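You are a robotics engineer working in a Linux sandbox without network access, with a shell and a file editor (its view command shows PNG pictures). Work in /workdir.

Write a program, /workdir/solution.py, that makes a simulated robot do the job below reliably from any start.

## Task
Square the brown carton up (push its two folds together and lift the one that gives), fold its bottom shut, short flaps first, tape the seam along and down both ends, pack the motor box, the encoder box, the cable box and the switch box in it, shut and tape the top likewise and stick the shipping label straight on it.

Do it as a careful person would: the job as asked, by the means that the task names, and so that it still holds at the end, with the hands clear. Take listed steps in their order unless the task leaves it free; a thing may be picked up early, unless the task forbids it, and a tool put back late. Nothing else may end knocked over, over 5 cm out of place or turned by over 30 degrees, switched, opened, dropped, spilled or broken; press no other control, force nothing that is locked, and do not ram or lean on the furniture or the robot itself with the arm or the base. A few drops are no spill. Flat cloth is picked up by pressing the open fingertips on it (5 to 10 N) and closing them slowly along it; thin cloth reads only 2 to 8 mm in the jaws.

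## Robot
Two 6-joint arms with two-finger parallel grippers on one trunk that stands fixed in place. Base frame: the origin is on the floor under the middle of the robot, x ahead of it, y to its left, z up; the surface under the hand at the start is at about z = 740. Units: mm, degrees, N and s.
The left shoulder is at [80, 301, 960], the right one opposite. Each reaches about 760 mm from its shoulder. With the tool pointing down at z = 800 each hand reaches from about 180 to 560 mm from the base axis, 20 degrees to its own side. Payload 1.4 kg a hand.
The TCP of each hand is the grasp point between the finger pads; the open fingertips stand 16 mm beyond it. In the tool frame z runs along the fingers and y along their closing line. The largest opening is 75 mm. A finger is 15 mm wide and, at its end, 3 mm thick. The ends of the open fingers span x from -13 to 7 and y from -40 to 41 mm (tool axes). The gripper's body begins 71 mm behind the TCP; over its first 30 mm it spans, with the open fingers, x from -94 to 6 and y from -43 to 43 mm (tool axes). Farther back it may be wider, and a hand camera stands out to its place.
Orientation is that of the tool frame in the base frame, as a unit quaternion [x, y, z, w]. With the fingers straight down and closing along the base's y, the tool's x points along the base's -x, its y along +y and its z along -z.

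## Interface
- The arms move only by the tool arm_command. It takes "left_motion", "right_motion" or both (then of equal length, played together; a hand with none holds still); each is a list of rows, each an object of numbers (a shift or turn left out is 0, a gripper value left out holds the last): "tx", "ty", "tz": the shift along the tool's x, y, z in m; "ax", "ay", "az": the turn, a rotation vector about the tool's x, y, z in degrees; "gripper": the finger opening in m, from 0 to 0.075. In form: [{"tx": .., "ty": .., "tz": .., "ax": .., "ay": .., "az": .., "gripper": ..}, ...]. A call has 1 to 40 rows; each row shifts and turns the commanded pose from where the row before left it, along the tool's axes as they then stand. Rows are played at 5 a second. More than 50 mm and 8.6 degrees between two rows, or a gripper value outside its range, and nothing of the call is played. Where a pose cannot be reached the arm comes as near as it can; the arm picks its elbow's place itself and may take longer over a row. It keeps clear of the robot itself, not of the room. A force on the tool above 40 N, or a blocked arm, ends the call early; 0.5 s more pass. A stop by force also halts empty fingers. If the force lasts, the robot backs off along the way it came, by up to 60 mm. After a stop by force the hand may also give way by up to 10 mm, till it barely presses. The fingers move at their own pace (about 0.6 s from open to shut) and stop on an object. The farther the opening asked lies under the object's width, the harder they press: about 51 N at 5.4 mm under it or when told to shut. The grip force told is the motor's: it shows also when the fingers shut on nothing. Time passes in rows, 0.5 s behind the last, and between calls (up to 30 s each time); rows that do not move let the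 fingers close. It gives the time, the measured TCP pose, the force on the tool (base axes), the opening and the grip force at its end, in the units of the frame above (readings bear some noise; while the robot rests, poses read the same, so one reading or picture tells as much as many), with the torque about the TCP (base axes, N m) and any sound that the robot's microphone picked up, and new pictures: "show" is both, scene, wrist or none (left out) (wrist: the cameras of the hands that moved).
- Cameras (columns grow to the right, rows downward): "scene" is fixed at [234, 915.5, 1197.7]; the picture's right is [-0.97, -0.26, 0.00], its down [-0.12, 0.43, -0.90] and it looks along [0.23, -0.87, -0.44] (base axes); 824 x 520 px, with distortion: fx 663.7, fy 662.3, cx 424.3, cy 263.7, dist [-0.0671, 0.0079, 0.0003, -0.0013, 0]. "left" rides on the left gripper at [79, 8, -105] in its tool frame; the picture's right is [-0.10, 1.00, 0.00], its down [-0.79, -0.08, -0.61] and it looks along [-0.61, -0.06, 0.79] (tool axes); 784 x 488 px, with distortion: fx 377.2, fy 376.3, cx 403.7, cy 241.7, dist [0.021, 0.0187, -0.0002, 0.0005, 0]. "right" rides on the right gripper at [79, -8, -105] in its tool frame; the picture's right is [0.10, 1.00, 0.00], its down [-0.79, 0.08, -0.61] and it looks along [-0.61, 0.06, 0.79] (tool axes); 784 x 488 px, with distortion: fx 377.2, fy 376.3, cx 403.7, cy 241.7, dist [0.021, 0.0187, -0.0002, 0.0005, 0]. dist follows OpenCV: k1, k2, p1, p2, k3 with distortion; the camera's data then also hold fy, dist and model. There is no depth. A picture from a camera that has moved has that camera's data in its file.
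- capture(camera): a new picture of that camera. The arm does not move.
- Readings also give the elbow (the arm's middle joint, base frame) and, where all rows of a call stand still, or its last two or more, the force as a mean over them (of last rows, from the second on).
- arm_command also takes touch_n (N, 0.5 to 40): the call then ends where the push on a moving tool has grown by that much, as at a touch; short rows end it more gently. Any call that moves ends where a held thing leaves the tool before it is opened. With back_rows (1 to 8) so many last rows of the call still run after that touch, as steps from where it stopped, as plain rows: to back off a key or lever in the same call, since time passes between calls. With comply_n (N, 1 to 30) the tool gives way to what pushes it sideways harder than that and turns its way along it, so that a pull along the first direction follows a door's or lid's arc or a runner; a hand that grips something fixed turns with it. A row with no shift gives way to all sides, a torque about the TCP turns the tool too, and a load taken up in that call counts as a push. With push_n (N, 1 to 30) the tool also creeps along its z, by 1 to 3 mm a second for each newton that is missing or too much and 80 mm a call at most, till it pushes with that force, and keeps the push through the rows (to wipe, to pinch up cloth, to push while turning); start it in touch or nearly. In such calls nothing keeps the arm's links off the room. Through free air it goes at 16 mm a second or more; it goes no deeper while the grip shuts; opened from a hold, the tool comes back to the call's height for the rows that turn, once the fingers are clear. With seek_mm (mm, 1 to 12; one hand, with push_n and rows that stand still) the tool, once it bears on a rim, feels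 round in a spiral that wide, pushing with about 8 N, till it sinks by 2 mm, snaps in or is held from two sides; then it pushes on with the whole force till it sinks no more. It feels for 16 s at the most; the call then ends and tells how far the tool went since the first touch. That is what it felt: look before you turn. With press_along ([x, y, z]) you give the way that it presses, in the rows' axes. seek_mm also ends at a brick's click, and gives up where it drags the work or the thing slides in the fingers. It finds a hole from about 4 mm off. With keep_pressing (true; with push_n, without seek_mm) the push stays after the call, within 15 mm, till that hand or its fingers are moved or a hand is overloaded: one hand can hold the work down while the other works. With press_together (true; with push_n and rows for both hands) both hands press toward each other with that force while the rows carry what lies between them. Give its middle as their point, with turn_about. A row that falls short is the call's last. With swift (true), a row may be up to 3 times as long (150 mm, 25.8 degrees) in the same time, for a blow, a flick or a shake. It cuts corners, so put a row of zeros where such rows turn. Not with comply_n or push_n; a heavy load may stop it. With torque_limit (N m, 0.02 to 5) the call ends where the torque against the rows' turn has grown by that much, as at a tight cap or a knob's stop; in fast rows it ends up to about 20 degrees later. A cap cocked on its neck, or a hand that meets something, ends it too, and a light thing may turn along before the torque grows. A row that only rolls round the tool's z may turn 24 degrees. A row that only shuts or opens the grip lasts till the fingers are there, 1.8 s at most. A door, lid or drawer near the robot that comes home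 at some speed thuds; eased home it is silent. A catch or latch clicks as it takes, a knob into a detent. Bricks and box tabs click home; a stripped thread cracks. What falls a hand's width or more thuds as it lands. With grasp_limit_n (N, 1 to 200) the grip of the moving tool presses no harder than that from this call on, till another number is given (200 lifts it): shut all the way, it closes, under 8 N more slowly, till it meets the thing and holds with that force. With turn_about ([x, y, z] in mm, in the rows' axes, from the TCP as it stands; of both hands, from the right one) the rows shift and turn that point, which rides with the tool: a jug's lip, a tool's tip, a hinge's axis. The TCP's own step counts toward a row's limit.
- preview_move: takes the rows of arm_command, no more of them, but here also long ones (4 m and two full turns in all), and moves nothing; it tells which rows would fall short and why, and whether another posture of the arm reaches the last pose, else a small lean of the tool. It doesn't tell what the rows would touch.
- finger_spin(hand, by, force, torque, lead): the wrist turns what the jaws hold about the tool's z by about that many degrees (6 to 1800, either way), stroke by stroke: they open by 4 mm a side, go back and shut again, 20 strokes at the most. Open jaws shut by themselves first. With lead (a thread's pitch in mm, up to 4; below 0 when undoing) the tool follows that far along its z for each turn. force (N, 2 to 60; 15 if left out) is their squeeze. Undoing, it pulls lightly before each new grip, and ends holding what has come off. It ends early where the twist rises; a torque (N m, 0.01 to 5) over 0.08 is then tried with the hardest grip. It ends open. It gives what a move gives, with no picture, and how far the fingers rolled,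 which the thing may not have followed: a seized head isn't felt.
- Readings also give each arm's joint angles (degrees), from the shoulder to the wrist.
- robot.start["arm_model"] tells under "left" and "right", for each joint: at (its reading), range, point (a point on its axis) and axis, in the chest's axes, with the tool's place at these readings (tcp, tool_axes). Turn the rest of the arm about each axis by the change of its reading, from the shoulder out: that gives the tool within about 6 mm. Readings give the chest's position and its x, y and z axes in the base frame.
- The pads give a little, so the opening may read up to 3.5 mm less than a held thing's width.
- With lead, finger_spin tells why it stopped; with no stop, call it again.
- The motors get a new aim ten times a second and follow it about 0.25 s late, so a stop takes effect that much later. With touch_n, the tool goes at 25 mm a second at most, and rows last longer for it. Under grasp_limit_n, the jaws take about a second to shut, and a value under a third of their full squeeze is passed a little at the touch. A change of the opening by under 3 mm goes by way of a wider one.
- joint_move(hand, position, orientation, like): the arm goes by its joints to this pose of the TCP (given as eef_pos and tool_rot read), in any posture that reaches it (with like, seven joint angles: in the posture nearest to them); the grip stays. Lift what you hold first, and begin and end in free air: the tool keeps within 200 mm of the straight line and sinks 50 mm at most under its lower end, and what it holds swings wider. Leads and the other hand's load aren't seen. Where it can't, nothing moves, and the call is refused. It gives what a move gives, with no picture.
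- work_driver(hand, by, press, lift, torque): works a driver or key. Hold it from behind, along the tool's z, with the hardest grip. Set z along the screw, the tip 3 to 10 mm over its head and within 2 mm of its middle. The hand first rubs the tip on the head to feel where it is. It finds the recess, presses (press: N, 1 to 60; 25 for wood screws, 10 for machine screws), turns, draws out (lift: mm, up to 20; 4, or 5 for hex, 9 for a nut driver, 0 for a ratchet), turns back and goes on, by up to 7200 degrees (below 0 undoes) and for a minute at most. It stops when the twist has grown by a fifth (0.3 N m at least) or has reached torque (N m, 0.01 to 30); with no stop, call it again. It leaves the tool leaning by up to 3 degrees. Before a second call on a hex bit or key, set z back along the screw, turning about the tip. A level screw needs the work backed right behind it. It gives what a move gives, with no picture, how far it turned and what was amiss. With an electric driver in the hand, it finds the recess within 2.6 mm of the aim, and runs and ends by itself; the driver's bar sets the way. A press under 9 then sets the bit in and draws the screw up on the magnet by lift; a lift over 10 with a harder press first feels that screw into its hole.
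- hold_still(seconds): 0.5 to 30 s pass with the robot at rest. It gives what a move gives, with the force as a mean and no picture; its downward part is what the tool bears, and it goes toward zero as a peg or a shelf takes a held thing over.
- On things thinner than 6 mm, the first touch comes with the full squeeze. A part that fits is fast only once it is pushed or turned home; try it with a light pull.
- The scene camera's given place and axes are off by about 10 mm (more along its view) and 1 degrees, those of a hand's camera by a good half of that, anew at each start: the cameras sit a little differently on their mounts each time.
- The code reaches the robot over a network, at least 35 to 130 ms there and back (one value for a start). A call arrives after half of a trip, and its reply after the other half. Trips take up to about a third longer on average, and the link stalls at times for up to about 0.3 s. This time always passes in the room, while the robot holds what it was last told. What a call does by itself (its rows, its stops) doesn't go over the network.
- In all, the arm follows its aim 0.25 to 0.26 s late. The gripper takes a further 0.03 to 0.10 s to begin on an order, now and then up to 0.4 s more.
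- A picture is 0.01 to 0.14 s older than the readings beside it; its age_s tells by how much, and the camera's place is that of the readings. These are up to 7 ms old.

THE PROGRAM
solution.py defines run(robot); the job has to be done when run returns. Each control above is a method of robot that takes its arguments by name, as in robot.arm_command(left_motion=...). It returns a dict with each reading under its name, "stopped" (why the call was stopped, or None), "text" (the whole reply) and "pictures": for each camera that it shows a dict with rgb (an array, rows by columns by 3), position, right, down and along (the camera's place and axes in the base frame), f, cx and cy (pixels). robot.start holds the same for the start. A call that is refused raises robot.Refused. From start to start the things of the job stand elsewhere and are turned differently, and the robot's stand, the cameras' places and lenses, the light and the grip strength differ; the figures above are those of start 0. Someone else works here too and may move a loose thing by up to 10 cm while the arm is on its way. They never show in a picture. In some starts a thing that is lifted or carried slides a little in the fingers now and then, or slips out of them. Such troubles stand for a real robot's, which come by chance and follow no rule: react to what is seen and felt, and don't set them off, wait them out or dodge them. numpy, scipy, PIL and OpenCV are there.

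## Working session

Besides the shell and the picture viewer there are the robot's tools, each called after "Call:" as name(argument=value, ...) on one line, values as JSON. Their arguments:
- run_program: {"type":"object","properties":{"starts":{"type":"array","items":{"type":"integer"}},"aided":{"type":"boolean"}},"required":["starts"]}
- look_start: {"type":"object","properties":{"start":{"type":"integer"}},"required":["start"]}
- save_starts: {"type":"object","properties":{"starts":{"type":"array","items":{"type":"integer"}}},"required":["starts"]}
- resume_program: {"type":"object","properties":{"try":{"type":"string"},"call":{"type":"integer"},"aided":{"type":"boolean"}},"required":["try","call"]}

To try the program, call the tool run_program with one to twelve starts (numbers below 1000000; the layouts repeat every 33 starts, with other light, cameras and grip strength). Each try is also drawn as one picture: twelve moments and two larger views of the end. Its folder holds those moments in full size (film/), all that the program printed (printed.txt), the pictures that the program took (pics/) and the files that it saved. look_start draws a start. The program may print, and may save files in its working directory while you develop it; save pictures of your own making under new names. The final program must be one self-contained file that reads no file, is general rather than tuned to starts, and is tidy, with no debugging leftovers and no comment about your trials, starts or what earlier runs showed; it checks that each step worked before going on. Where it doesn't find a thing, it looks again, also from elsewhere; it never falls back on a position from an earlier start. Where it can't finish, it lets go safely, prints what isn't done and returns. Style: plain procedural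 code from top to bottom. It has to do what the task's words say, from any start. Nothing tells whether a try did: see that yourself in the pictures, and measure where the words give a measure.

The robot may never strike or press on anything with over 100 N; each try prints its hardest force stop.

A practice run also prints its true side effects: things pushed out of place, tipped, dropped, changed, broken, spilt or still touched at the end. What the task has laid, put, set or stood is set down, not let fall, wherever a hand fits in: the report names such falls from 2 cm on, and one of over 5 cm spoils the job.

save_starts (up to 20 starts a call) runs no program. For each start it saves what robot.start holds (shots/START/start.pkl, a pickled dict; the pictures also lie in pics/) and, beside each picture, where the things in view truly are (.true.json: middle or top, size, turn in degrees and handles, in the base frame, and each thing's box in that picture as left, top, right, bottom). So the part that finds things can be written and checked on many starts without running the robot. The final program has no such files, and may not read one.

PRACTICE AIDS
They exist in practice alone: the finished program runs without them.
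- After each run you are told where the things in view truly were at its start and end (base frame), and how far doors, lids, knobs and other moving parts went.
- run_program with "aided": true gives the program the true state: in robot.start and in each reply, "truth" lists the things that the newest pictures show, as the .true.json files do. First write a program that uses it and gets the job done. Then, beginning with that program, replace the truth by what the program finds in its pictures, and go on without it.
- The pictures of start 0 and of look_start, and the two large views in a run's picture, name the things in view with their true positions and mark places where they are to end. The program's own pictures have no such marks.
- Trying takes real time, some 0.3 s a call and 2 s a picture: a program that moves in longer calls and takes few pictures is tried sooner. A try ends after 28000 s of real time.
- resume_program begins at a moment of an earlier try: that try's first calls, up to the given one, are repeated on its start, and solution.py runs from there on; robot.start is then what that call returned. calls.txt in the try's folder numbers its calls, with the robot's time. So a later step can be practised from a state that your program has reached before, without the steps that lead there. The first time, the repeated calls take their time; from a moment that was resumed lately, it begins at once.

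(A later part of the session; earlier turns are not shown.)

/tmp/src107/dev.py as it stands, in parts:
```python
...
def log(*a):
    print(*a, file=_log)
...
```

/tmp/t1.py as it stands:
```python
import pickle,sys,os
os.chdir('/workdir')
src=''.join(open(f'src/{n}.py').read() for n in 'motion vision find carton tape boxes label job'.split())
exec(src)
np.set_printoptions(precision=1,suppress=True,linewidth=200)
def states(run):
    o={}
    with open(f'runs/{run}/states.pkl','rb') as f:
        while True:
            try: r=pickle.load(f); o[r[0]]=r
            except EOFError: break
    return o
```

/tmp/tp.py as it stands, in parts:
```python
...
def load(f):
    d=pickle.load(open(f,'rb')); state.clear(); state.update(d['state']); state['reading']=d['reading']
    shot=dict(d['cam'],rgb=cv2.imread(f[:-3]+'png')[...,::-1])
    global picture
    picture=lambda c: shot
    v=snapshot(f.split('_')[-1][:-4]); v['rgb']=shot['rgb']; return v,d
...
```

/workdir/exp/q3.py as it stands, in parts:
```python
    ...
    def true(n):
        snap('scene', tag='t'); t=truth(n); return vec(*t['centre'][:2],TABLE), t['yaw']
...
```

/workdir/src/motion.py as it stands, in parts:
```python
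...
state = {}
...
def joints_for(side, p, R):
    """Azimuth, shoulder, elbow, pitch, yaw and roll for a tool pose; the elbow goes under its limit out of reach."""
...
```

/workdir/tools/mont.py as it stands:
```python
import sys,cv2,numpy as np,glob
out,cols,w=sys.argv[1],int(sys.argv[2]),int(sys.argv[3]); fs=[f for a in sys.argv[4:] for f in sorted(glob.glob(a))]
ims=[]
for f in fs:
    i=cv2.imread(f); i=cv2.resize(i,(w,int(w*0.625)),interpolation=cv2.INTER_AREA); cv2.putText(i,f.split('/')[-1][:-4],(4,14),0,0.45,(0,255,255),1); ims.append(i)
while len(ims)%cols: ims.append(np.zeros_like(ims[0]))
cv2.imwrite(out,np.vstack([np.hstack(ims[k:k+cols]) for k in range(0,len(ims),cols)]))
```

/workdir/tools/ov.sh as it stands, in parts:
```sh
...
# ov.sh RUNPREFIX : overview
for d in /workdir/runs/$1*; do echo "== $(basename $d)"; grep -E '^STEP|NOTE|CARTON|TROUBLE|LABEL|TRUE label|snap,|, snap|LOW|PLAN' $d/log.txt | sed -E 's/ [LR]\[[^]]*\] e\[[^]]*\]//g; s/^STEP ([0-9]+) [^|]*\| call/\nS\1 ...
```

```bash
cd /workdir && grep -n "BOX motor\|FIT blue" runs/112_start90/log.txt | head -20 | cut -c1-160; grep -n "snap" runs/112_start90/log.txt | sed -n '56,72p' | tr '\n' ' '; sed -n '735,765p' runs/112_start93/log.txt | cut -c1-260; cat tools/tapestat.py | head -30
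```

```text
71:   FIT blue [215.9 384.8  29.9] sd [1.  0.8 1.4] share 1.00 views 1
72:   BOX motor box [215.9 384.8] 30 true ([212.0, 380.0, 760.0], -150.0, 0)
394:   FIT blue [163.9 359.   29.1] sd [1.3 2.8 4. ] share 0.75 views 1
395:   BOX motor box [163.9 359. ] 29 true ([212.0, 380.0, 760.0], -150.0, 0)
331:snap s055_findcarton_left call 223 332:snap s056_findcarton_right call 224 347:snap s057_findcarton_left call 234 348:snap s058_findcarton_right call 235 367:snap s059_findcarton_left call 245 368:snap s060_findcarton_right call 246 377:snap s061_findbox_left call 250 381:snap s062_comeover_left call 252 393:snap s063_findbox_left call 262 398:snap s064_findbox_left call 265 402:snap s065_comeover_left call 267 414:snap s066_findbox_left call 277 418:snap s067_comeover_left call 279 430:snap s068_findbox_left call 289 434:snap s069_comeover_left call 291 446:snap s070_findbox_left call 301 450:snap s071_comeover_left call 303 #495 t=935.0 lay_label L[356.4  46.4 858.5] e[ 4.9 -9.9 25.6] F[1.6 2.2 9.3] w0.0 
#496 t=936.2 lay_label R[347.6 -38.1 870. ] e[0.7 0.5 2.4] F[-0.2  0.5  0.6] w10.1 
#497 t=939.5 lay_label R[ 342.8 -129.7  941. ] e[-1.6  0.8 -1.1] F[-2.3  0.3 -2.2] w10.1 
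snap s106_labelfree_scene call 498
   TRUE c[492.0, 22.0, 792.0] yaw-92.0 tilt90 babo=90 bato=90 frto=90 leto=91 lewa=88 rito=90
   TRUE label {'centre': [362.0, 25.0, 848.0], 'yaw': -7.0, 'tilt': 4, 'foot_top_z': [845.0, 851.0]}
#499 t=941.1 lay_label L[360.1  40.5 887.9] e[ 1.2  1.2 -1.1] F[ 3.9 -0.8 -0.8] w0.0 
STEP 18 pressing it down | call 499 t=941.1 rt=1705 cpu=63
#500 t=942.2 press_label L[338.  83. 888.] e[ 0.6 -0.  -1. ] F[ 1.6 -1.3  0.4] w0.0 
#501 t=945.4 press_label L[356.4  79.7 860.6] e[-23.6  96.1 -68.4] F[-1.1 -0.5  1. ] w0.0 stops so far: 1, the hardest at 40 N ; stopped in row 12 (left hand): the force on the tool passed its limit at 40 N (the readings are from after the stop); the commanded
   TROUBLE Failed('a move was stopped: stopped in row 12 (left hand): the force on the tool passed its limit at 40 N (the readings are from after the stop); the commanded pose is now the measured one') ['press_label:1928', 'move:279', 'play:2251', 'play:264']
snap s107_trouble_scene call 502
   TRUE c[492.0, 22.0, 792.0] yaw-92.0 tilt90 babo=90 bato=90 frto=90 leto=91 lewa=88 rito=90
#503 t=946.6 get_clear L[354.5  91.7 888. ] e[-2.6  0.1 -4.6] F[-1.  -0.6 -0.6] w0.0 R[ 338.3 -147.3  966.2] e[-1.   0.1 -2.1] F[ 0.1  0.4 -1.6] w10.1 stops so far: 1, the hardest at 40 N
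#504 t=947.9 get_clear L[356.2 103.  954.5] e[-1.7 -0.7 -5. ] F[-0.3  0.4 -0.8] w0.0 R[ 335.1 -164.  1027.6] e[-0.5  0.8 -3.3] F[-0.7  1.  -1.8] w10.1 stops so far: 1, the hardest at 40 N
#505 t=949.2 get_clear L[ 356.7  102.1 1014.8] e[-1.2 -1.5 -4.7] F[-3.5  0.7 -2. ] w0.0 R[ 335.1 -163.9 1028.1] e[-0.5  0.8 -2.8] F[-0.3  0.3  0.2] w10.1 stops so far: 1, the hardest at 40 N
#506 t=951.1 get_clear L[ 290.2  328.5 1041.1] e[ 0.2 -1.5  1.1] F[2.6 0.3 3.3] w0.0 stops so far: 1, the hardest at 40 N
#507 t=951.9 settle L[ 289.7  329.8 1039.8] e[-0.3 -0.2 -0.2] F[-0.2 -0.7 -0.4] w0.0 R[ 335.4 -163.9 1028.5] e[-0.2  0.8 -2.4] F[ 0.4 -0.1 -1.7] w10.1 stops so far: 1, the hardest at 40 N
#508 t=954.2 get_clear R[ 291.8 -329.5 1040.8] e[1.8 0.5 0.8] F[ 1.5 -0.3  1.8] w10.1 stops so far: 1, the hardest at 40 N
#509 t=955.0 settle L[ 289.7  329.8 1039.8] e[-0.3 -0.2 -0.2] F[-0.8 -0.8 -0.7] w0.0 R[ 290.6 -329.2 1040. ] e[0.6 0.8 0. ] F[ 0.4 -0.9  0.9] w10.1 stops so far: 1, the hardest at 40 N
#510 t=957.3 press_label L[338.9  85.3 891.7] e[1.5 2.3 2.7] F[1.5 0.5 1.2] w0.0 stops so far: 1, the hardest at 40 N
#511 t=966.2 press_label L[355.7  60.9 858. ] e[-24.3  77.4 -71. ] F[0.4 1.2 8.3] w0.0 stops so far: 1, the hardest at 40 N
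#512 t=974.9 press_label L[376.9  31.2 857.1] e[ -3.   47.7 -71.9] F[-1.7  1.6  8.8] w0.0 stops so far: 1, the hardest at 40 N
#513 t=983.5 press_label L[332.1   5.  864.4] e[-47.8  21.4 -64.6] F[ 0.2 -0.6  1.2] w0.0 stops so far: 1, the hardest at 40 N
#514 t=990.2 press_label L[379.7 -15.9 924.3] e[-0.3  0.5 -4.7] F[-0.5  0.4 -1.1] w0.0 stops so far: 1, the hardest at 40 N
#515 t=993.7 look_from L[ 299.5  213.2 1039.7] e[ 0.4 -1.3  0.7] F[ 1.8 -2.2  2.8] w74.9 R[ 297.2 -167.3 1036.9] e[-1.3 -0.8 -1.2] F[ 0.8 -0.7 -0.9] w74.9 stops so far: 1, the hardest at 40 N
#516 t=994.6 settle L[ 299.7  213.6 1039.7] e[ 0.6 -0.9  0.7] F[ 0.4 -0.6  0. ] w74.9 R[ 297.1 -167.  1036.8] e[-1.5 -0.5 -1.3] F[-0.5 -0.7 -0.6] w74.9 stops so far: 1, the hardest at 40 N
#517 t=995.4 settle L[ 299.7  213.6 1039.7] e[ 0.6 -0.9  0.7] F[-0.2  0.1  0.5] w74.9 R[ 297.3 -166.9 1037.4] e[-1.2 -0.3 -0.7] F[ 0.  -0.1  0. ] w74.9 stops so far: 1, the hardest at 40 N
snap s108_findcarton_left call 518
snap s109_findcarton_right call 519
   FIT card [404.1  24.7 -91.7] sd [0.5 0.6 0.3] share 0.60 views 2
import re,sys,glob,numpy as np
for run in sys.argv[1:]:
  for d in sorted(glob.glob(f'runs/{run}_start*')):
    L=open(d+'/log.txt').read().split('\n'); step=0
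    for i,l in enumerate(L):
        if l.startswith('STEP'): step=int(l.split()[1])
        if 'NOTE gun width' in l: gw=l.split()[-1]
        if l.strip().startswith('ROLL [-170'):
            rows=[]; j=i-1
            while j<len(L) and len(rows)<16 and 'TROUBLE' not in L[j] and not L[j].startswith('STEP'):
                if ' roll R' in L[j] and 'ROLL' in L[j+1]:
                    s,z,v=map(int,re.findall(r's (-?\d+) z (-?\d+) v (-?\d+)',L[j+1])[0])
                    e=np.array(re.findall(r' e\[([^\]]*)\]',L[j])[0].split(),float); F=np.array(re.findall(r' F\[([^\]]*)\]',L[j])[0].split(),float)
                    h=L[j].split('heard:')[1] if 'heard' in L[j] else ''
                    rows.append((s,z,v,e,F,h.count('rip')*'r'+h.count('snap')*'S' or '-'))
                    if 'ROLL [230' in L[j+1]: break
                j+=1
            if len(rows)<4: continue
            u=np.array([.82,-.57,0])
            print(d[5:],step,'free s%d z%d v%d'%rows[0][:3],'| wall s%d z%d v%d'%rows[1][:3],'F',[round(r[4]@u,1) for r in rows[:4]],'| top z',[r[1] for r in rows[5:9]],' '.join(r[5] for r in rows), 'left', [r[:2] for r in rows[10:12]])
```

```bash
cd /workdir && python3 tools/tapestat.py 112 2>&1 | sed 's/np.float64//g' | cut -c1-230; sed -n '725,735p' runs/112_start93/log.txt | cut -c1-200; python3 tools/mont.py /tmp/m.png 3 520 runs/112_start90/s063_findbox_left.png runs/112_start90/s061_findbox_left.png runs/112_start93/s106_labelfree_scene.png runs/112_start93/s107_trouble_scene.png runs/112_start93/s108_findcarton_left.png runs/112_start93/s109_findcarton_right.png
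```

```text
112_start47 5 free s-170 z-66 v-2 | wall s-132 z-62 v-4 F [(2.6), (6.8), (12.0), (6.6)] | top z [6, 8, 8, 7] - - r r - r rr rrr r - r r S left [(124, -17), (124, -58)]
112_start47 13 free s-170 z-62 v0 | wall s-130 z-67 v-2 F [(0.9), (9.4), (9.0), (9.3)] | top z [3, 3, 4, 5] - r rS r - - rr rrr r - r rrS S left [(126, -24), (127, -65)]
112_start72 5 free s-168 z-68 v-4 | wall s-127 z-61 v-6 F [(3.7), (10.5), (7.3), (7.3)] | top z [8, 8, 6, 7] - - r r - r rr rrr r - r r S left [(126, -19), (126, -59)]
112_start72 13 free s-169 z-60 v-2 | wall s-124 z-67 v-1 F [(3.2), (7.2), (11.6), (6.9)] | top z [5, 5, 4, 4] - r rS r - r rr rr r - r rrS S left [(130, -22), (131, -64)]
112_start73 5 free s-167 z-65 v-3 | wall s-127 z-61 v-5 F [(2.2), (10.1), (7.3), (12.1)] | top z [7, 8, 9, 9] - - r r - r rr rrr r - r r S left [(127, -13), (128, -54)]
112_start73 13 free s-169 z-61 v-3 | wall s-124 z-67 v-3 F [(1.0), (9.6), (8.0), (7.9)] | top z [4, 7, 7, 7] - r rS r - r r rrr r - r rrS S left [(132, -18), (132, -60)]
112_start76 5 free s-169 z-65 v-2 | wall s-128 z-62 v-6 F [(1.2), (10.7), (5.8), (6.6)] | top z [8, 8, 8, 8] - - r r - r rr rrr r - r r S left [(126, -16), (126, -56)]
112_start76 13 free s-169 z-60 v-2 | wall s-127 z-65 v-3 F [(-0.7), (10.2), (11.3), (7.2)] | top z [4, 4, 4, 5] - r rS r - r rr rrr r - r rrS S left [(127, -23), (127, -62)]
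112_start78 5 free s-168 z-65 v-3 | wall s-130 z-64 v-4 F [(3.6), (6.7), (9.0), (6.6)] | top z [6, 7, 8, 8] - - r r - r rr rrr r - r r S left [(126, -17), (127, -59)]
112_start78 13 free s-169 z-60 v-2 | wall s-126 z-65 v-2 F [(1.6), (6.2), (6.2), (8.2)] | top z [5, 5, 6, 6] - r rS r - r rr rrr r - r rrS S left [(132, -23), (133, -62)]
112_start79 5 free s-168 z-65 v-3 | wall s-126 z-62 v-6 F [(2.2), (8.6), (9.8), (7.0)] | top z [12, 12, 11, 10] - - r r - r r rrr r - r r S left [(128, -12), (129, -54)]
112_start79 13 free s-167 z-61 v-2 | wall s-125 z-65 v-4 F [(0.8), (8.9), (10.3), (8.0)] | top z [8, 8, 8, 8] - r rrS r - r r rrr r - r rrS S left [(131, -19), (132, -58)]
112_start82 5 free s-168 z-66 v-3 | wall s-132 z-62 v-6 F [(3.5), (9.1), (8.1), (6.5)] | top z [3, 6, 8, 9] - - r r r - rr rrr r - r r S left [(120, -15), (122, -57)]
112_start82 13 free s-169 z-60 v-3 | wall s-128 z-67 v-2 F [(-0.3), (7.1), (7.8), (7.6)] | top z [6, 7, 9, 9] - r rS r rS r rr rrr r - r rrS S left [(128, -18), (130, -59)]
112_start84 5 free s-167 z-64 v-2 | wall s-129 z-64 v-2 F [(4.2), (6.8), (8.1), (5.9)] | top z [7, 8, 9, 9] - - r r - r rr rrr r - r r S left [(124, -15), (125, -57)]
112_start84 13 free s-167 z-60 v-3 | wall s-127 z-64 v-2 F [(0.8), (8.8), (6.1), (7.8)] | top z [5, 6, 8, 8] - r rS r - r rr rrr r - r rrS S left [(127, -20), (129, -60)]
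112_start87 5 free s-168 z-64 v0 | wall s-128 z-63 v-3 F [(1.1), (9.3), (7.8), (7.3)] | top z [7, 8, 8, 8] - - r r - r rr rrr r - r r S left [(125, -16), (125, -57)]
112_start87 13 free s-169 z-60 v-1 | wall s-125 z-67 v-3 F [(1.1), (5.9), (7.8), (7.8)] | top z [5, 6, 6, 6] - r rS r - r rr rr r - r rrS S left [(130, -23), (131, -62)]
112_start88 5 free s-169 z-65 v-4 | wall s-131 z-63 v-5 F [(1.6), (10.0), (6.2), (7.2)] | top z [9, 10, 12, 12] - - r r - r rr rrr r - r r S left [(124, -12), (125, -52)]
112_start88 13 free s-169 z-62 v-2 | wall s-126 z-65 v-2 F [(2.6), (12.1), (8.8), (7.7)] | top z [6, 7, 10, 10] - r rS r - r rr rr r - r rrS S left [(130, -18), (131, -56)]
112_start90 5 free s-167 z-67 v-2 | wall s-127 z-61 v-4 F [(1.6), (9.3), (8.2), (7.9)] | top z [8, 9, 9, 9] - - r r - r rr rr r - r r S left [(126, -14), (126, -57)]
112_start93 5 free s-168 z-65 v-2 | wall s-128 z-64 v-6 F [(3.5), (9.9), (6.1), (-1.5)] | top z [-68, -38, -10, 24] - - - - - - r r - r r rrr r - r r left [(-41, 14), (85, 15)]
112_start93 5 free s-168 z-60 v-20 | wall s-127 z-68 v-24 F [(0.4), (9.2), (6.3), (7.9)] | top z [14, 14, 15, 14] - - r r - r r rrr r - r r S left [(128, -9), (129, -49)]
112_start93 13 free s-169 z-59 v-1 | wall s-123 z-66 v-2 F [(0.7), (10.1), (6.2), (8.0)] | top z [8, 9, 10, 9] - r rrS r - r r rrr r - r rrS S left [(132, -18), (133, -57)]
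#489 t=917.5 take_label R[ 594.2 -366.3  839.9] e[ 9.5  1.6 18.1] F[0.3 0.2 1.7] w0.0 
   NOTE label in hand (-12, 54) 5.15 -11.18
#490 t=921.0 take_label R[ 542.6 -342.1  917.7] e[-0.5 -2.  -4.2] F[ 0.  -0.7 -0.6] w0.0 
snap s105_takelabel_right call 491
STEP 17 laying it on the carton | call 490 t=921.0 rt=1673 cpu=62
#492 t=926.0 lay_label L[359.9 112.7 939.1] e[-1.3  3.4  0.1] F[2.4 0.4 0.1] w0.0 R[351.2 -19.7 959.5] e[ 2.1 -0.9  1.4] F[ 1.  -1.1  1.4] w0.0 
#493 t=927.2 lay_label R[350.7 -19.9 929.5] e[ 1.5 -1.1  1.4] F[-1.3 -0.8  1.9] w0.0 
   NOTE label hover 3.45 -11.73
#494 t=929.5 lay_label R[347.1 -37.4 870.3] e[0.2 1.1 2.7] F[ 0.3 -0.2  0.7] w0.0 
   NOTE label laid 6.64 -10.6
#495 t=935.0 lay_label L[356.4  46.4 858.5] e[ 4.9 -9.9 25.6] F[1.6 2.2 9.3] w0.0 
```

View /tmp/m.png

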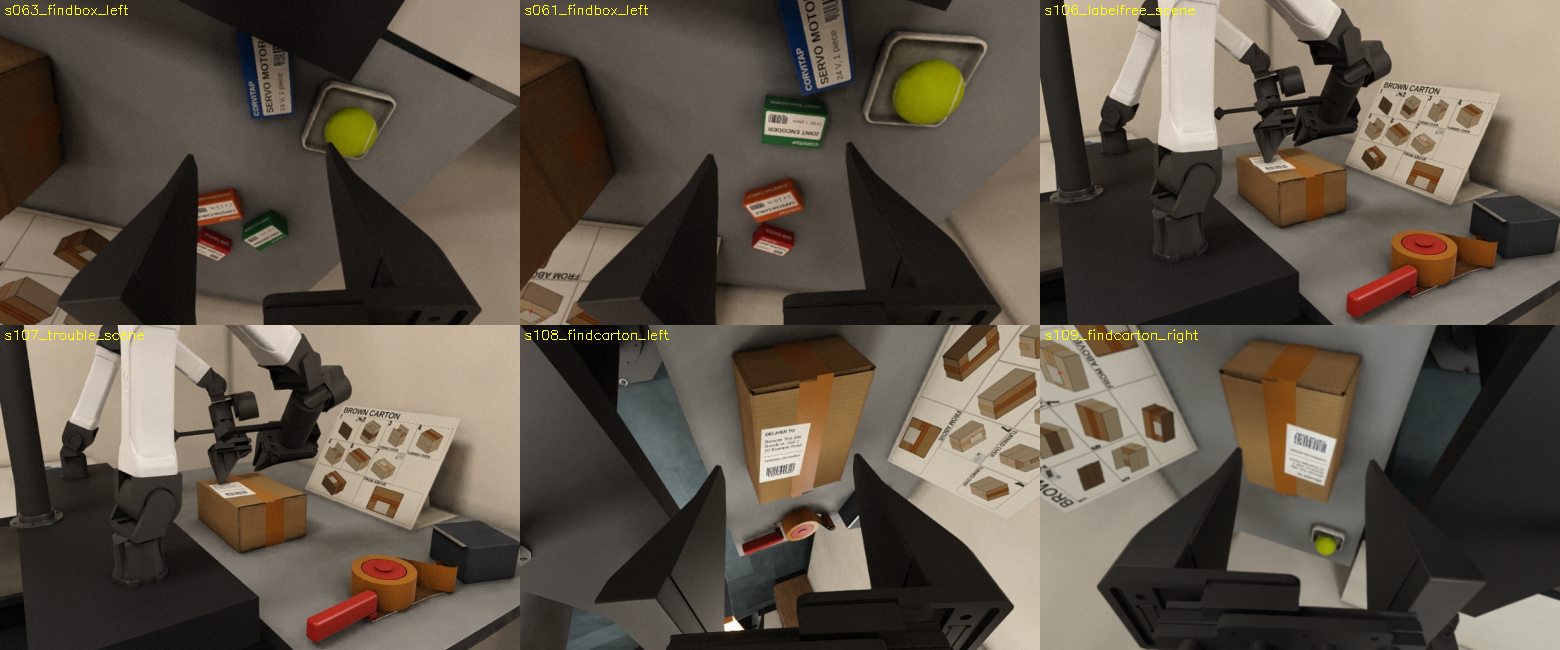

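```bash
cd /workdir && for r in runs/1{02,04,07,12}_start*; do a=$(grep -h "NOTE label in hand" $r/log.txt | tail -1 | cut -c22-); [ -z "$a" ] && continue; echo "${r:5} $a |$(grep -h 'NOTE label hover' $r/log.txt | tail -1| cut -c20-) |$(grep -h 'NOTE label laid' $r/log.txt | tail -1| cut -c19-) | $(grep -h 'LABEL' $r/log.txt | tail -1 | sed 's/np.float64//; s/array//' | cut -c9-100) $(grep -h 'TRUE label' $r/log.txt | tail -1 | grep -o "'yaw': [-0-9.]*") $(grep -h 'TRUE c' $r/log.txt | tail -1 | grep -o 'yaw[-0-9.]*')"; done | sed 's/  */ /g'
```

```text
102_start35 (0, 66) 1.99 0.48 | 0.11 0.32 | 1.89 0.39 | [362.6 22.1 -92.4] carton (([408.3, 26.1, 740. ]), (-91.17070732218235)) 'yaw': -2.0 yaw-91.0
102_start50 (0, 54) -1.97 1.42 | -2.92 1.31 | -2.23 1.32 | [363.4 19.6 -91.2] carton (([407.4, 23. , 740. ]), (-91.28356364183267)) 'yaw': -2.0 yaw-92.0
102_start58 (0, 66) 0.82 -0.15 | -0.67 -0.65 | 0.85 0.2 | [363. 23.1 -90.7] carton (([406.8, 23.4, 740. ]), (-90.0339253712503)) 'yaw': 0.0 yaw-91.0
102_start62 (-12, 54) -1.22 -11.31 | -0.18 -11.5 | -1.67 -11.07 | [363. 23.6 -90.9] carton (([404.4, 22.9, 740. ]), (-91.79555870517488)) 'yaw': 0.0 yaw-92.0
104_start38 (0, 66) -3.26 0.66 | -5.29 0.4 | -2.36 1.0 | [363.8 21.7 -91.7] carton (([406.5, 24.8, 740. ]), (-92.1564524319087)) 'yaw': -1.0 yaw-93.0
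104_start42 (0, 66) 0.29 0.68 | 0.42 0.48 | 0.08 0.94 | [365.5 18.1 -90.2] carton (([406.9, 19.8, 740. ]), (-90.70118737479204)) 'yaw': 0.0 yaw-91.0
104_start44 (0, 54) -1.14 0.25 | -0.26 -0.13 | -1.26 0.43 | [360.8 14.3 -90.7] carton (([407.5, 21.2, 740. ]), (-91.20095830653734)) 'yaw': -1.0 yaw-92.0
104_start48 (0, 66) 1.55 0.11 | 0.68 -0.14 | 3.24 0.25 | [360.6 26.2 -94.5] carton (([407.4, 24. , 740. ]), (-93.44629766385262)) 'yaw': -4.0 yaw-94.0
104_start53 (-12, 54) 7.63 -10.79 | 9.2 -10.7 | 7.92 -10.61 | [393.8 28.8 -93.9] carton (([436.6, 27.9, 740. ]), (-92.56372990295142)) 'yaw': -4.0 yaw-93.0
107_start37 (0, 60) 0.57 0.36 | -1.24 -0.16 | 1.74 0.6 | [360. 28.7 -90.8] carton (([407.1, 23.7, 740. ]), (-91.50606039864867)) 'yaw': -1.0 yaw-92.0
107_start41 (0, 54) -2.91 0.03 | -4.7 -0.46 | -1.9 -0.05 | [364.5 22.7 -92.7] carton (([407. , 24.8, 740. ]), (-92.1561235950662)) 'yaw': -2.0 yaw-92.0
107_start52 (0, 54) -1.73 -0.19 | -5.53 -0.4 | 1.78 -0.16 | [352.9 24.1 -94.1] carton (([397.6, 25.5, 740. ]), (-91.99700174620467)) 'yaw': -4.0 yaw-92.0
107_start59 (-12, 54) 3.65 -11.13 | 2.93 -11.48 | 3.54 -11.1 | [363.4 14.6 -95.3] carton (([404.9, 23.8, 740. ]), (-91.71091100390603)) 'yaw': -6.0 yaw-92.0
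107_start61 (0, 54) -2.99 0.27 | -4.71 -0.07 | -2.69 0.39 | [358.7 24. -92.8] carton (([405.5, 24.9, 740. ]), (-92.09734552395253)) 'yaw': -3.0 yaw-92.0
107_start63 (0, 54) 1.43 0.3 | -0.52 -0.03 | 2.41 0.25 | [382.4 21.8 -93.2] carton (([424.9, 23.6, 740. ]), (-92.20891144642943)) 'yaw': -3.0 yaw-93.0
107_start64 (0, 66) 0.47 0.72 | 0.21 0.41 | 0.08 1.05 | [363.1 20.4 -91.2] carton (([405.8, 22.5, 740. ]), (-91.46828006211858)) 'yaw': -1.0 yaw-92.0
107_start65 (0, 54) -0.41 0.62 | -0.8 0.27 | 0.5 0.52 | [361.1 16.1 -92.5] carton (([407.5, 22.6, 740. ]), (-91.52388060573331)) 'yaw': -3.0 yaw-92.0
112_start47 (24, 54) -3.14 23.29 | -4.18 22.96 | -2.61 24.0 | [361.7 20.9 -92.8] carton (([404.7, 25.5, 740. ]), (-92.0681687049054)) 'yaw': -2.0 yaw-92.0
112_start72 (-12, 66) -2.47 -11.18 | -4.11 -11.57 | -1.36 -10.88 | [382.2 21. -92.3] carton (([425. , 25.5, 740. ]), (-92.3479267998997)) 'yaw': -2.0 yaw-93.0
112_start73 (12, 66) 0.7 11.87 | 0.63 11.8 | 0.41 11.79 | [358.9 14.9 -92.4] carton (([407. , 24.2, 740. ]), (-91.9893294933552)) 'yaw': -2.0 yaw-92.0
112_start76 (0, 66) 4.07 0.14 | 2.78 -0.45 | 4.94 0.45 | [356.5 17.1 -91.8] carton (([406.4, 22.2, 740. ]), (-91.40041286743788)) 'yaw': -2.0 yaw-92.0
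112_start78 (0, 54) -0.68 0.3 | -1.85 0.04 | -0.64 0.26 | [360.5 26.5 -91.8] carton (([404.3, 25.9, 740. ]), (-91.1708908073276)) 'yaw': -2.0 yaw-92.0
112_start79 (0, 54) -5.24 0.01 | -5.49 -0.28 | -4.95 -0.13 | [383.4 25.5 -93.4] carton (([423.1, 25.1, 740. ]), (-92.44721478530458)) 'yaw': -3.0 yaw-93.0
112_start82 (0, 54) 0.71 0.64 | -0.85 0.03 | 1.05 0.82 | [362.2 24.3 -91.6] carton (([405.7, 25.2, 740. ]), (-91.32914211527236)) 'yaw': -2.0 yaw-92.0
112_start84 (0, 66) 0.62 -0.3 | -0.62 -0.76 | 0.7 -0.35 | [357.9 20.4 -93. ] carton (([406. , 23.3, 740. ]), (-92.38138562612386)) 'yaw': -3.0 yaw-93.0
112_start87 (0, 54) 0.23 0.59 | -0.31 0.46 | -0.55 0.44 | [381.1 16.9 -92.9] carton (([425.1, 22.2, 740. ]), (-91.93837415841206)) 'yaw': -3.0 yaw-93.0
112_start88 (0, 54) -1.17 0.85 | -0.9 0.72 | -2.41 0.69 | [386.1 28.1 -91.6] carton (([426.4, 24.4, 740. ]), (-91.58096547181634)) 'yaw': -2.0 yaw-92.0
112_start93 (-12, 54) 5.15 -11.18 | 3.45 -11.73 | 6.64 -10.6 | [359.9 26.2 -96.5] carton (([404.1, 24.7, 740. ]), (-91.66268324084521)) 'yaw': -7.0 yaw-92.0
```

```bash
cd /workdir && for r in runs/112_start{93,47,72,88} runs/107_start59 runs/104_start53; do echo $r; grep -h "take_label\|LOW MARGIN" $r/log.txt | tail -7 | cut -c1-140; done; grep -h "GUN" runs/112_start93/log.txt | tail -1; python3 tools/mont.py /tmp/m.png 2 700 runs/112_start93/s10[45]_*.png; ls runs/112_start93/film
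```

```text
runs/112_start93
#482 t=903.4 take_label L[ 291.   330.3 1039.2] e[ 1.   0.3 -0.8] F[-0.6  0.2 -1.5] w74.8 
#486 t=913.0 take_label R[ 543.6 -340.9  879.3] e[ 0.5 -0.8 -2.6] F[3.  0.5 0.2] w34.6 
#487 t=914.4 take_label R[ 554.4 -346.9  824.8] e[-1.2  1.6  1. ] F[-3.7 -0.2  1.8] w34.6 
#488 t=916.1 take_label R[ 585.1 -367.7  824.9] e[0.4 0.3 3.1] F[-1.5  0.2  1.1] w34.6 
#489 t=917.5 take_label R[ 594.2 -366.3  839.9] e[ 9.5  1.6 18.1] F[0.3 0.2 1.7] w0.0 
#490 t=921.0 take_label R[ 542.6 -342.1  917.7] e[-0.5 -2.  -4.2] F[ 0.  -0.7 -0.6] w0.0 
runs/112_start47
#448 t=836.1 take_label L[ 290.1  330.4 1039. ] e[ 0.1  0.4 -1. ] F[ 0.  -0.6 -0.4] w75.1 
#452 t=843.6 take_label R[ 598.7 -379.1  884. ] e[1.9 0.6 2.2] F[ 1.4 -0.2 -2.1] w34.3 
#453 t=845.1 take_label R[ 607.1 -373.4  824.3] e[-3.4  0.2  0.5] F[-1.6  1.5 -0.6] w34.3 
#454 t=846.7 take_label R[ 642.3 -361.1  823.9] e[-0.2 -1.7  2.1] F[-5.6  3.1  1.5] w34.3 
#455 t=848.1 take_label R[ 651.7 -362.6  841.5] e[ 9.1 -3.2 19.6] F[ 0.8 -0.1  0.6] w0.3 
#456 t=851.6 take_label R[ 598.5 -378.9  919.4] e[ 1.7  0.8 -2.4] F[ 0.6 -1.  -0.3] w0.3 
runs/112_start72
#463 t=843.2 take_label L[ 291.   330.  1039.5] e[ 1.   0.  -0.5] F[ 0.  -0.2  0.4] w74.5 
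#467 t=851.2 take_label R[ 702.9 -385.3  882.3] e[-0.4  0.7  3.2] F[-0.1  0.5  1.8] w34.0 
#468 t=852.6 take_label R[ 716.1 -381.   824.6] e[-0.7 -1.4  3.5] F[-7.4  2.2  1.6] w34.0 
#469 t=854.2 take_label R[ 748.1 -365.3  823. ] e[-0.4 -0.8  3.9] F[-6.6  1.6  0.9] w34.0 
#470 t=855.4 take_label R[ 749.9 -366.7  832.4] e[ 1.4 -2.2 13.3] F[-1.1 -0.3  2.7] w0.1 
#471 t=858.9 take_label R[ 704.6 -385.4  913.7] e[ 1.3  0.6 -5.4] F[ 2.4 -1.  -0.7] w0.1 
runs/112_start88
#538 t=951.5 take_label L[ 289.2  330.7 1038.1] e[-0.8  0.7 -1.9] F[ 0.6 -0.4  0.5] w75.0 
#542 t=959.0 take_label R[ 639.6 -448.3  883.7] e[ 1.1 -0.2  1.9] F[-5.3  3.7  0.3] w34.5 
#543 t=960.4 take_label R[ 650.8 -441.1  824.7] e[-0.9 -0.1  0.8] F[-6.6  3.5  0.5] w34.5 
#544 t=962.0 take_label R[ 681.2 -425.9  824.9] e[-1.3 -1.5  3.1] F[-3.4  1.8  0.4] w34.5 
#545 t=963.3 take_label R[ 685.7 -424.2  836.3] e[ 3.2  0.2 14.5] F[ 2.  -0.5  1.9] w0.0 
#546 t=966.7 take_label R[ 639.1 -446.4  915.3] e[ 0.6  1.7 -6.5] F[ 2.  -0.6 -0.5] w0.0 
runs/107_start59
#440 t=806.9 take_label L[ 289.9  330.6 1039.4] e[-0.1  0.6 -0.6] F[ 0.2 -1.4  0. ] w74.9 
#444 t=815.5 take_label R[ 576.1 -311.   877.8] e[-0.1  1.9 -4. ] F[ 1.7  0.1 -1. ] w34.6 
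#445 t=816.8 take_label R[ 587.7 -318.8  824.5] e[-2.2  0.3  0.7] F[-2.   0.6  1.4] w34.6 
#446 t=818.4 take_label R[ 621.8 -332.9  824.3] e[0.1 0.8 2.5] F[-2.8  1.2  0.2] w34.6 
#447 t=819.8 take_label R[ 629.6 -331.8  838.6] e[ 7.9  1.9 16.8] F[-0.2  0.   3.1] w0.0 
#448 t=823.2 take_label R[ 577.3 -312.7  921.4] e[ 1.   0.1 -0.4] F[ 1.2 -0.2 -0.1] w0.3 
runs/104_start53
   LOW MARGIN left -0.5 [ 404.8  219.2 1060.8] [ -6.7  15.4  69.9  85.7 -27.5  80.2]
#384 t=765.8 take_label L[ 289.6  334.9 1040.7] e[-0.4  4.9  0.7] F[ 0.6 -0.1 -0.2] w74.4 
#387 t=774.5 take_label R[ 649.3 -346.6  876.9] e[-1.9  4.  -4.9] F[ 2.3  0.1 -1. ] w33.6 
#388 t=776.0 take_label R[ 661.6 -353.4  825. ] e[-2.   5.6  1.2] F[-1.1 -0.4  0.9] w33.6 
#389 t=777.6 take_label R[ 692.1 -374.3  824.8] e[-0.4  4.4  2.9] F[-5.8  0.   0.2] w33.6 
#390 t=779.0 take_label R[ 700.  -373.7  840.5] e[ 7.5  5.  18.7] F[-2.   0.9  2.9] w0.3 
#391 t=782.5 take_label R[ 651.4 -347.6  919.3] e[ 0.3  3.  -2.5] F[ 1.4  0.5 -0.2] w0.3 
   GUN [ 304.8 -419. ] 5.3 true ([309.0, -418.0, 769.0], 5.0, 0)
00_0s.png
01_37s.png
02_93s.png
03_133s.png
04_185s.png
05_299s.png
06_401s.png
07_600s.png
08_702s.png
09_798s.png
10_940s.png
11_999s.png
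```

```bash
cd /workdir && python3 - <<'E'
import glob,re,pickle
for r in sorted(glob.glob('runs/1[01][2472]_start*')):
    L=open(r+'/log.txt').read().split('\n'); k=[i for i,l in enumerate(L) if 'label in hand' in l]
    if not k: continue
    fit=[l for l in L[:k[-1]] if 'FIT white' in l][-1]; snap=[l for l in L[:k[-1]] if 'findlabel' in l][-1].split()[1]
    t=[t for t in pickle.load(open(f'{r}/{snap}.pkl','rb'))['truth'] or [] if t['name']=='shipping label']
    print(r[5:],fit[12:],t and (t[0]['centre'],t[0]['yaw']),L[k[-1]][21:])
E
python3 tools/mont.py /tmp/m.png 2 700 runs/112_start93/s10[45]_*.png runs/112_start47/*_takelabel_*.png runs/112_start84/*_takelabel_*.png
```

```text
102_start35  [ 691.3 -269.3 -119.8] sd [0.5 0.4 0.6] share 0.98 views 1 ([697.0, -267.0, 815.0], -120.0)  (0, 66) 1.99 0.48
102_start50  [ 544.6 -376.   -71.4] sd [0.4 0.4 0.5] share 0.73 views 1 ([546.0, -374.0, 815.0], -71.0)  (0, 54) -1.97 1.42
102_start58  [ 637.8 -308.5 -120.6] sd [0.4 0.4 0.6] share 1.00 views 1 ([641.0, -307.0, 815.0], -121.0)  (0, 66) 0.82 -0.15
102_start62  [ 555.3 -379.7  -85.3] sd [0.4 1.  0.8] share 0.59 views 1 ([561.0, -380.0, 815.0], -84.0)  (-12, 54) -1.22 -11.31
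104_start38  [ 668.3 -457.1  -65.4] sd [0.4 0.4 0.7] share 0.98 views 1 ([674.0, -455.0, 815.0], -65.0)  (0, 66) -3.26 0.66
104_start42  [ 720.  -398.3  -63.6] sd [0.5 0.4 0.6] share 0.98 views 1 ([726.0, -396.0, 815.0], -63.0)  (0, 66) 0.29 0.68
104_start44  [ 622.4 -289.6  -90.4] sd [0.5 0.4 0.6] share 0.79 views 1 ([625.0, -285.0, 815.0], -90.0)  (0, 54) -1.14 0.25
104_start48  [ 683.4 -318.2 -116.9] sd [0.6 0.4 0.6] share 1.00 views 1 ([689.0, -316.0, 815.0], -117.0)  (0, 66) 1.55 0.11
104_start53  [ 739.7 -403.9 -112.2] sd [0.8 0.5 0.6] share 1.00 views 1 ([739.0, -400.0, 815.0], -112.0)  (-12, 54) 7.63 -10.79
107_start37  [ 616.1 -338.1  -90.5] sd [0.5 0.5 0.8] share 0.98 views 1 ([625.0, -335.0, 815.0], -90.0)  (0, 60) 0.57 0.36
107_start41  [ 623.9 -387.1  -90.5] sd [0.5 0.4 0.6] share 0.74 views 1 ([625.0, -385.0, 815.0], -90.0)  (0, 54) -2.91 0.03
107_start52  [ 625.7 -352.5  -77.8] sd [0.4 0.3 0.5] share 1.00 views 1 ([628.0, -349.0, 815.0], -78.0)  (0, 54) -1.73 -0.19
107_start59  [ 672.5 -350.7 -102.7] sd [0.5 0.5 0.7] share 0.77 views 1 ([677.0, -350.0, 815.0], -103.0)  (-12, 54) 3.65 -11.13
107_start61  [ 573.1 -440.5  -89.3] sd [0.5 0.6 0.7] share 0.64 views 2 ([575.0, -435.0, 815.0], -90.0)  (0, 54) -2.99 0.27
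107_start63  [ 704.8 -403.2 -101.9] sd [0.5 0.3 0.5] share 1.00 views 1 ([704.0, -403.0, 815.0], -102.0)  (0, 54) 1.43 0.3
107_start64  [ 582.8 -429.6  -57.7] sd [0.3 0.3 0.5] share 0.84 views 2 ([584.0, -428.0, 815.0], -58.0)  (0, 66) 0.47 0.72
107_start65  [ 619.4 -339.1  -89.8] sd [0.5 0.3 0.6] share 1.00 views 1 ([625.0, -335.0, 815.0], -90.0)  (0, 54) -0.41 0.62
112_start47  [ 696.8 -357.3  -90.1] sd [0.6 0.4 0.6] share 0.77 views 1 ([700.0, -355.0, 815.0], -90.0)  (24, 54) -3.14 23.29
112_start72  [ 795.5 -335.8  -52.5] sd [0.9 0.9 1.2] share 1.00 views 1 ([795.0, -330.0, 815.0], -52.0)  (-12, 66) -2.47 -11.18
112_start73  [ 572.7 -304.8 -121.1] sd [0.5 0.5 0.7] share 0.80 views 1 ([580.0, -300.0, 815.0], -120.0)  (12, 66) 0.7 11.87
112_start76  [ 664.1 -231.7 -117.4] sd [0.5 0.4 0.6] share 0.98 views 1 ([669.0, -229.0, 815.0], -118.0)  (0, 66) 4.07 0.14
112_start78  [ 590.1 -337.4  -88.7] sd [0.4 0.4 0.5] share 0.79 views 1 ([593.0, -336.0, 815.0], -89.0)  (0, 54) -0.68 0.3
112_start79  [ 672.4 -437.7  -90.4] sd [0.6 0.4 0.6] share 0.73 views 1 ([675.0, -435.0, 815.0], -90.0)  (0, 54) -5.24 0.01
112_start82  [ 655.7 -307.7  -95.1] sd [0.5 0.5 0.8] share 0.98 views 1 ([661.0, -305.0, 815.0], -95.0)  (0, 54) 0.71 0.64
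112_start84  [ 655.8 -330.8 -120.4] sd [0.5 0.5 0.7] share 0.76 views 1 ([660.0, -328.0, 815.0], -120.0)  (0, 66) 0.62 -0.3
112_start87  [ 626.3 -351.9  -77.4] sd [0.4 0.5 0.6] share 0.75 views 2 ([629.0, -349.0, 815.0], -78.0)  (0, 54) 0.23 0.59
112_start88  [ 731.6 -401.4  -61.7] sd [0.7 0.6 0.9] share 0.98 views 1 ([738.0, -398.0, 815.0], -62.0)  (0, 54) -1.17 0.85
112_start93  [ 632.1 -392.8 -111.8] sd [0.5 0.4 0.6] share 1.00 views 1 ([638.0, -391.0, 815.0], -111.0)  (-12, 54) 5.15 -11.18
```

View /tmp/m.png

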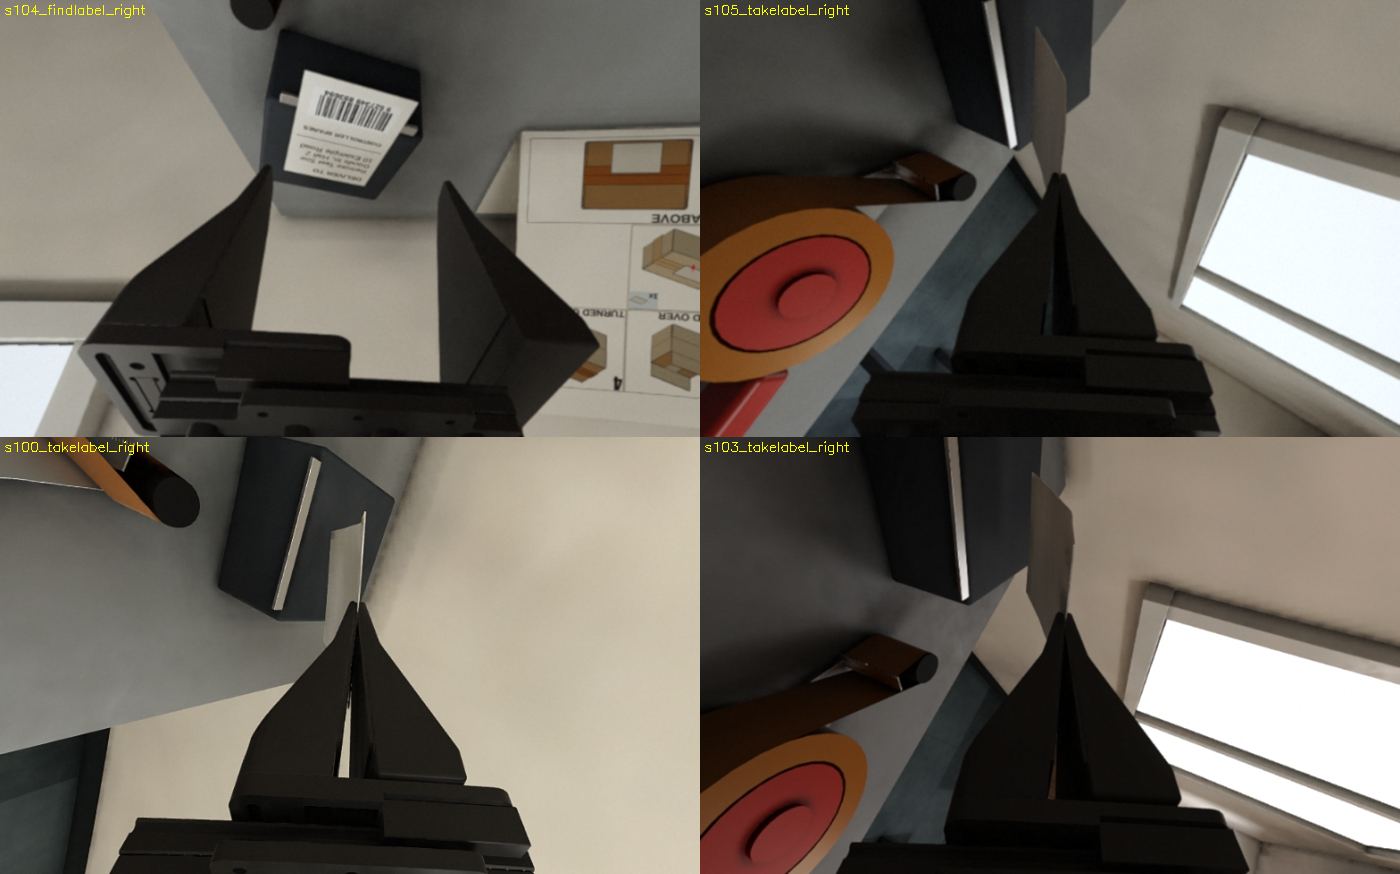

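```bash
cd /workdir; timeout 300 python3 tools/dry.py 1 2>&1 | cut -c1-600; grep -v "snap\|FIT\|^#" runs/107_start34/log.txt | head -40 | cut -c1-220; ls shots/1/pics; cat > /tmp/e.py <<'E'
exec(open('/tmp/t1.py').read())
S=states('112_start90'); state.update(S[256][4]); print(state['box'], joints_for('left',*state['aim']['left']))
S=pickle.load(open('surveys/1.pkl','rb'))
for k,v in S['room'].items(): print(k,v)
print(S['table_edge'])
E
python3 /tmp/e.py | sed 's/np.float64//g'
```

```text
1 FAIL taking the label: the label is out of reach t=679 pics 61 cpu 17 360.0 400.0 G[ 319. -533.]54 e>[400. 350.] m>[425. 450.] s>[400. 350.] G[ 302. -403.]-8 {'plan come_over': '-3 l:platform 0s', 'plan set_box_down': '-2 l:platform 0s', 'plan carton_views': "-46 r:('board', 3) 1s", 'plan slide': "-47 r:('board', 3) 1s", 'plan lay_tape': "-24 r:('board', 5) 0s"}
STEP 0 finding the things | call 0 t=0.0 rt=0 cpu=0
   PLAN look_from 0.0s gap 8 l:left shoulder ends 36 l:left shoulder, 8 l:left shoulder
   PLAN look_from 0.0s gap 8 l:left shoulder ends 8 l:left shoulder, 53 l:left shoulder
   -0.3   15.4   -8.4  -15.6   -0.5   -0.6    0.2] sd [-0.3  0.2  0.8] share 0.92 views 26
   BOX motor box [208.1 175.3] 66 true ([211.0, 176.0, 760.0], 66.0, 0)
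   BOX encoder box [400.9 232.5] 84 true ([404.0, 232.0, 757.0], 84.0, 0)
   BOX cable box [512.7 332.7] 123 true ([517.0, 330.0, 754.0], 125.0, 0)
   BOX switch box [517.7 218.9] 59 true ([523.0, 217.0, 755.0], 58.0, 0)
   EDGE (np.float64(-579.358283488468), np.float64(0.11073781527005709), np.float64(-480.3582834884681), np.float64(0.07618502697913475))
STEP 1 making room | call 63 t=64.0 rt=166 cpu=20
   GUN [ 300.4 -402.8] -7.3 true ([303.0, -401.0, 769.0], -8.0, 0)
   NOTE still there [ 0.  -1.9 -1. ] 0.96 0.92
   NOTE gun width 21.7
   GUN [ 378.5 -526.7] 53.9 true ([379.0, -526.0, 769.0], 53.0, 0)
   BOX encoder box [399.9 233.4] 84 true ([404.0, 232.0, 757.0], 84.0, 0)
   NOTE hover 0.9
   BOX encoder box [400. 350.] 60 true ([402.0, 347.0, 757.0], -121.0, 0)
   BOX motor box [210.5 177.4] 66 true ([211.0, 176.0, 760.0], 66.0, 0)
   PLAN come_over 0.4s gap -1 l:platform ends 30 l:left shoulder, -1 l:platform
   NOTE hover 0.98
   TROUBLE OutOfReach('an arm could not go where it was sent') ['make_room:1968', 'move_a_box:1758', 'shift_box:1742', 'pick_box:1657', 'move:284', 'play:2213']
   TRUE c[287.0, -39.0, 742.0] yaw-91.0 tilt0 frbo=0 frto=0 lebo=0 leto=0 lewa=2 rito=-0
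   GUN [ 377.4 -528.5] 53.7 true ([379.0, -526.0, 769.0], 53.0, 0)
   BOX encoder box [399.2 348.5] 59 true ([402.0, 347.0, 757.0], -121.0, 0)
   NOTE hover 0.93
   BOX encoder box [525. 450.] -30 true ([532.0, 445.0, 757.0], 150.0, 0)
   BOX switch box [517.2 218.5] 58 true ([523.0, 217.0, 755.0], 58.0, 0)
   NOTE hover 0.91
   BOX switch box [425. 425.] -60 true ([430.0, 416.0, 755.0], -61.0, 0)
   BOX switch box [424.2 418.4] -61 true ([430.0, 416.0, 755.0], -61.0, 0)
   NOTE hover 0.91
   BOX switch box [450. 500.] 60 true ([456.0, 499.0, 755.0], 59.0, 0)
   BOX cable box [511.  332.7] 125 true ([517.0, 330.0, 754.0], 125.0, 0)
   NOTE hover 0.9
   BOX cable box [475. 375.] -30 true ([481.0, 370.0, 754.0], 149.0, 0)
   BOX cable box [475.2 372.9] 149 true ([481.0, 370.0, 754.0], 149.0, 0)
   NOTE hover 0.92
   BOX cable box [525. 350.] 0 true ([533.0, 350.0, 754.0], 179.0, 0)
   BOX cable box [526.3 351.1] 180 true ([533.0, 350.0, 754.0], 179.0, 0)
   NOTE hover 0.9
000_left.json
000_left.png
000_left.true.json
000_right.json
000_right.png
000_right.true.json
000_scene.json
000_scene.png
000_scene.true.json
('encoder box', array([315.4, 385. , 740. ]), (-83.48609791436213), (-14, 0)) [17.  75.3 25.6 88.8 10.2 46.1]
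carton (array([ 285. , -126.1,  740. ]), (-90.19528608828047), (206.0), (135.5), (751.0))
motor box (array([208.7, 176.3, 740. ]), (65.89735727549274), 50.0, 27.5, 780.0)
encoder box (array([401.5, 233.7, 740. ]), (-95.77629195235643), 37.5, 25.0, 775.0)
cable box (array([512.6, 333.6, 740. ]), (123.46582348871051), 42.5, 26.0, 768.0)
switch box (array([518.5, 219.8, 740. ]), (58.46057270181613), 35.0, 22.5, 770.0)
roll (array([ 436.7, -395.6,  740. ]), (-7.573835619408633), 50, 50, 798.0)
handle (array([ 311.5, -404.2,  740. ]), (-7.573835619408633), 72, 12, 787.0)
roller (array([ 507.4, -448.4,  740. ]), (-7.573835619408633), 38, 28, 795.0)
feeder (array([ 645.2, -410.3,  740. ]), (63.08308211237633), 60, 72, 815.0)
('board', 0) (array([607. , -73.7, 740. ]), (-89.13017504687441), 210, (96.5), 784.0)
('board', 1) (array([618.2, -73.5, 740. ]), (-89.13017504687441), 210, (85.29044011112256), 828.0)
('board', 2) (array([629.4, -73.4, 740. ]), (-89.13017504687441), 210, (74.08088022224513), 872.0)
('board', 3) (array([640.6, -73.2, 740. ]), (-89.13017504687441), 210, (62.8713203333677), 916.0)
('board', 4) (array([651.8, -73. , 740. ]), (-89.13017504687441), 210, (51.66176044449027), 960.0)
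('board', 5) (array([663. , -72.8, 740. ]), (-89.13017504687441), 210, (40.45220055561283), 1004.0)
dish (array([283.2, 429.2, 740. ]), 0, 60, 60, 762.0)
ball (array([283.2, 429.2, 740. ]), 0, 33, 33, 810.0)
-581.4233706279085
```

Call:
look_start(start=1)

```text
time: 0.0
left_eef_pos: [307.9, 544.3, 958.6]
left_tool_rot: [-0.002, 1.0, 0.008, 0.0]
left_wrist_force: [0.4, 0.1, -0.4]
left_moment: [0.01, -0.01, 0.07]
left_gripper_width: 75.0
left_grasp_force: 0.0
left_joint angles: [-39.7, 23.7, 0.0, 80.7, 75.0, 90.6, -39.5]
left_elbow: [157.0, 380.3, 1202.0]
right_eef_pos: [266.2, -63.1, 997.9]
right_tool_rot: [-0.002, 1.0, 0.0, 0.003]
right_wrist_force: [-0.1, 0.2, 0.1]
right_moment: [0.02, 0.02, 0.01]
right_gripper_width: 75.0
right_grasp_force: 0.0
right_joint angles: [43.5, 16.1, 0.0, 82.1, 81.7, 90.2, 43.4]
right_elbow: [127.1, -236.0, 1214.1]
chest position: [0.0, -0.2, 960.0]
chest axes: [[1.0, -0.0004, 0.0], [0.0004, 1.0, 0.0], [0.0, 0.0, 1.0]]
pictures: runs/113_start1/pics/000_scene.png, runs/113_start1/pics/000_right.png, runs/113_start1/pics/000_left.png
```

```bash
cd /workdir && python3 tools/mont.py /tmp/m.png 3 600 runs/113_start1/pics/000_scene.png runs/107_start34/s00[1-4]*right.png runs/107_start34/s0{11,13}*.png; cat runs/113_start1/pics/000_scene.true.json 2>/dev/null | head -c 300; python3 - <<'E'
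import json
for t in json.load(open('/workdir/shots/1/pics/000_scene.true.json')): print(t['name'],t.get('centre'),t.get('yaw'))
E
```

```text
Traceback (most recent call last):
  File "<stdin>", line 2, in <module>
TypeError: string indices must be integers, not 'str'
```

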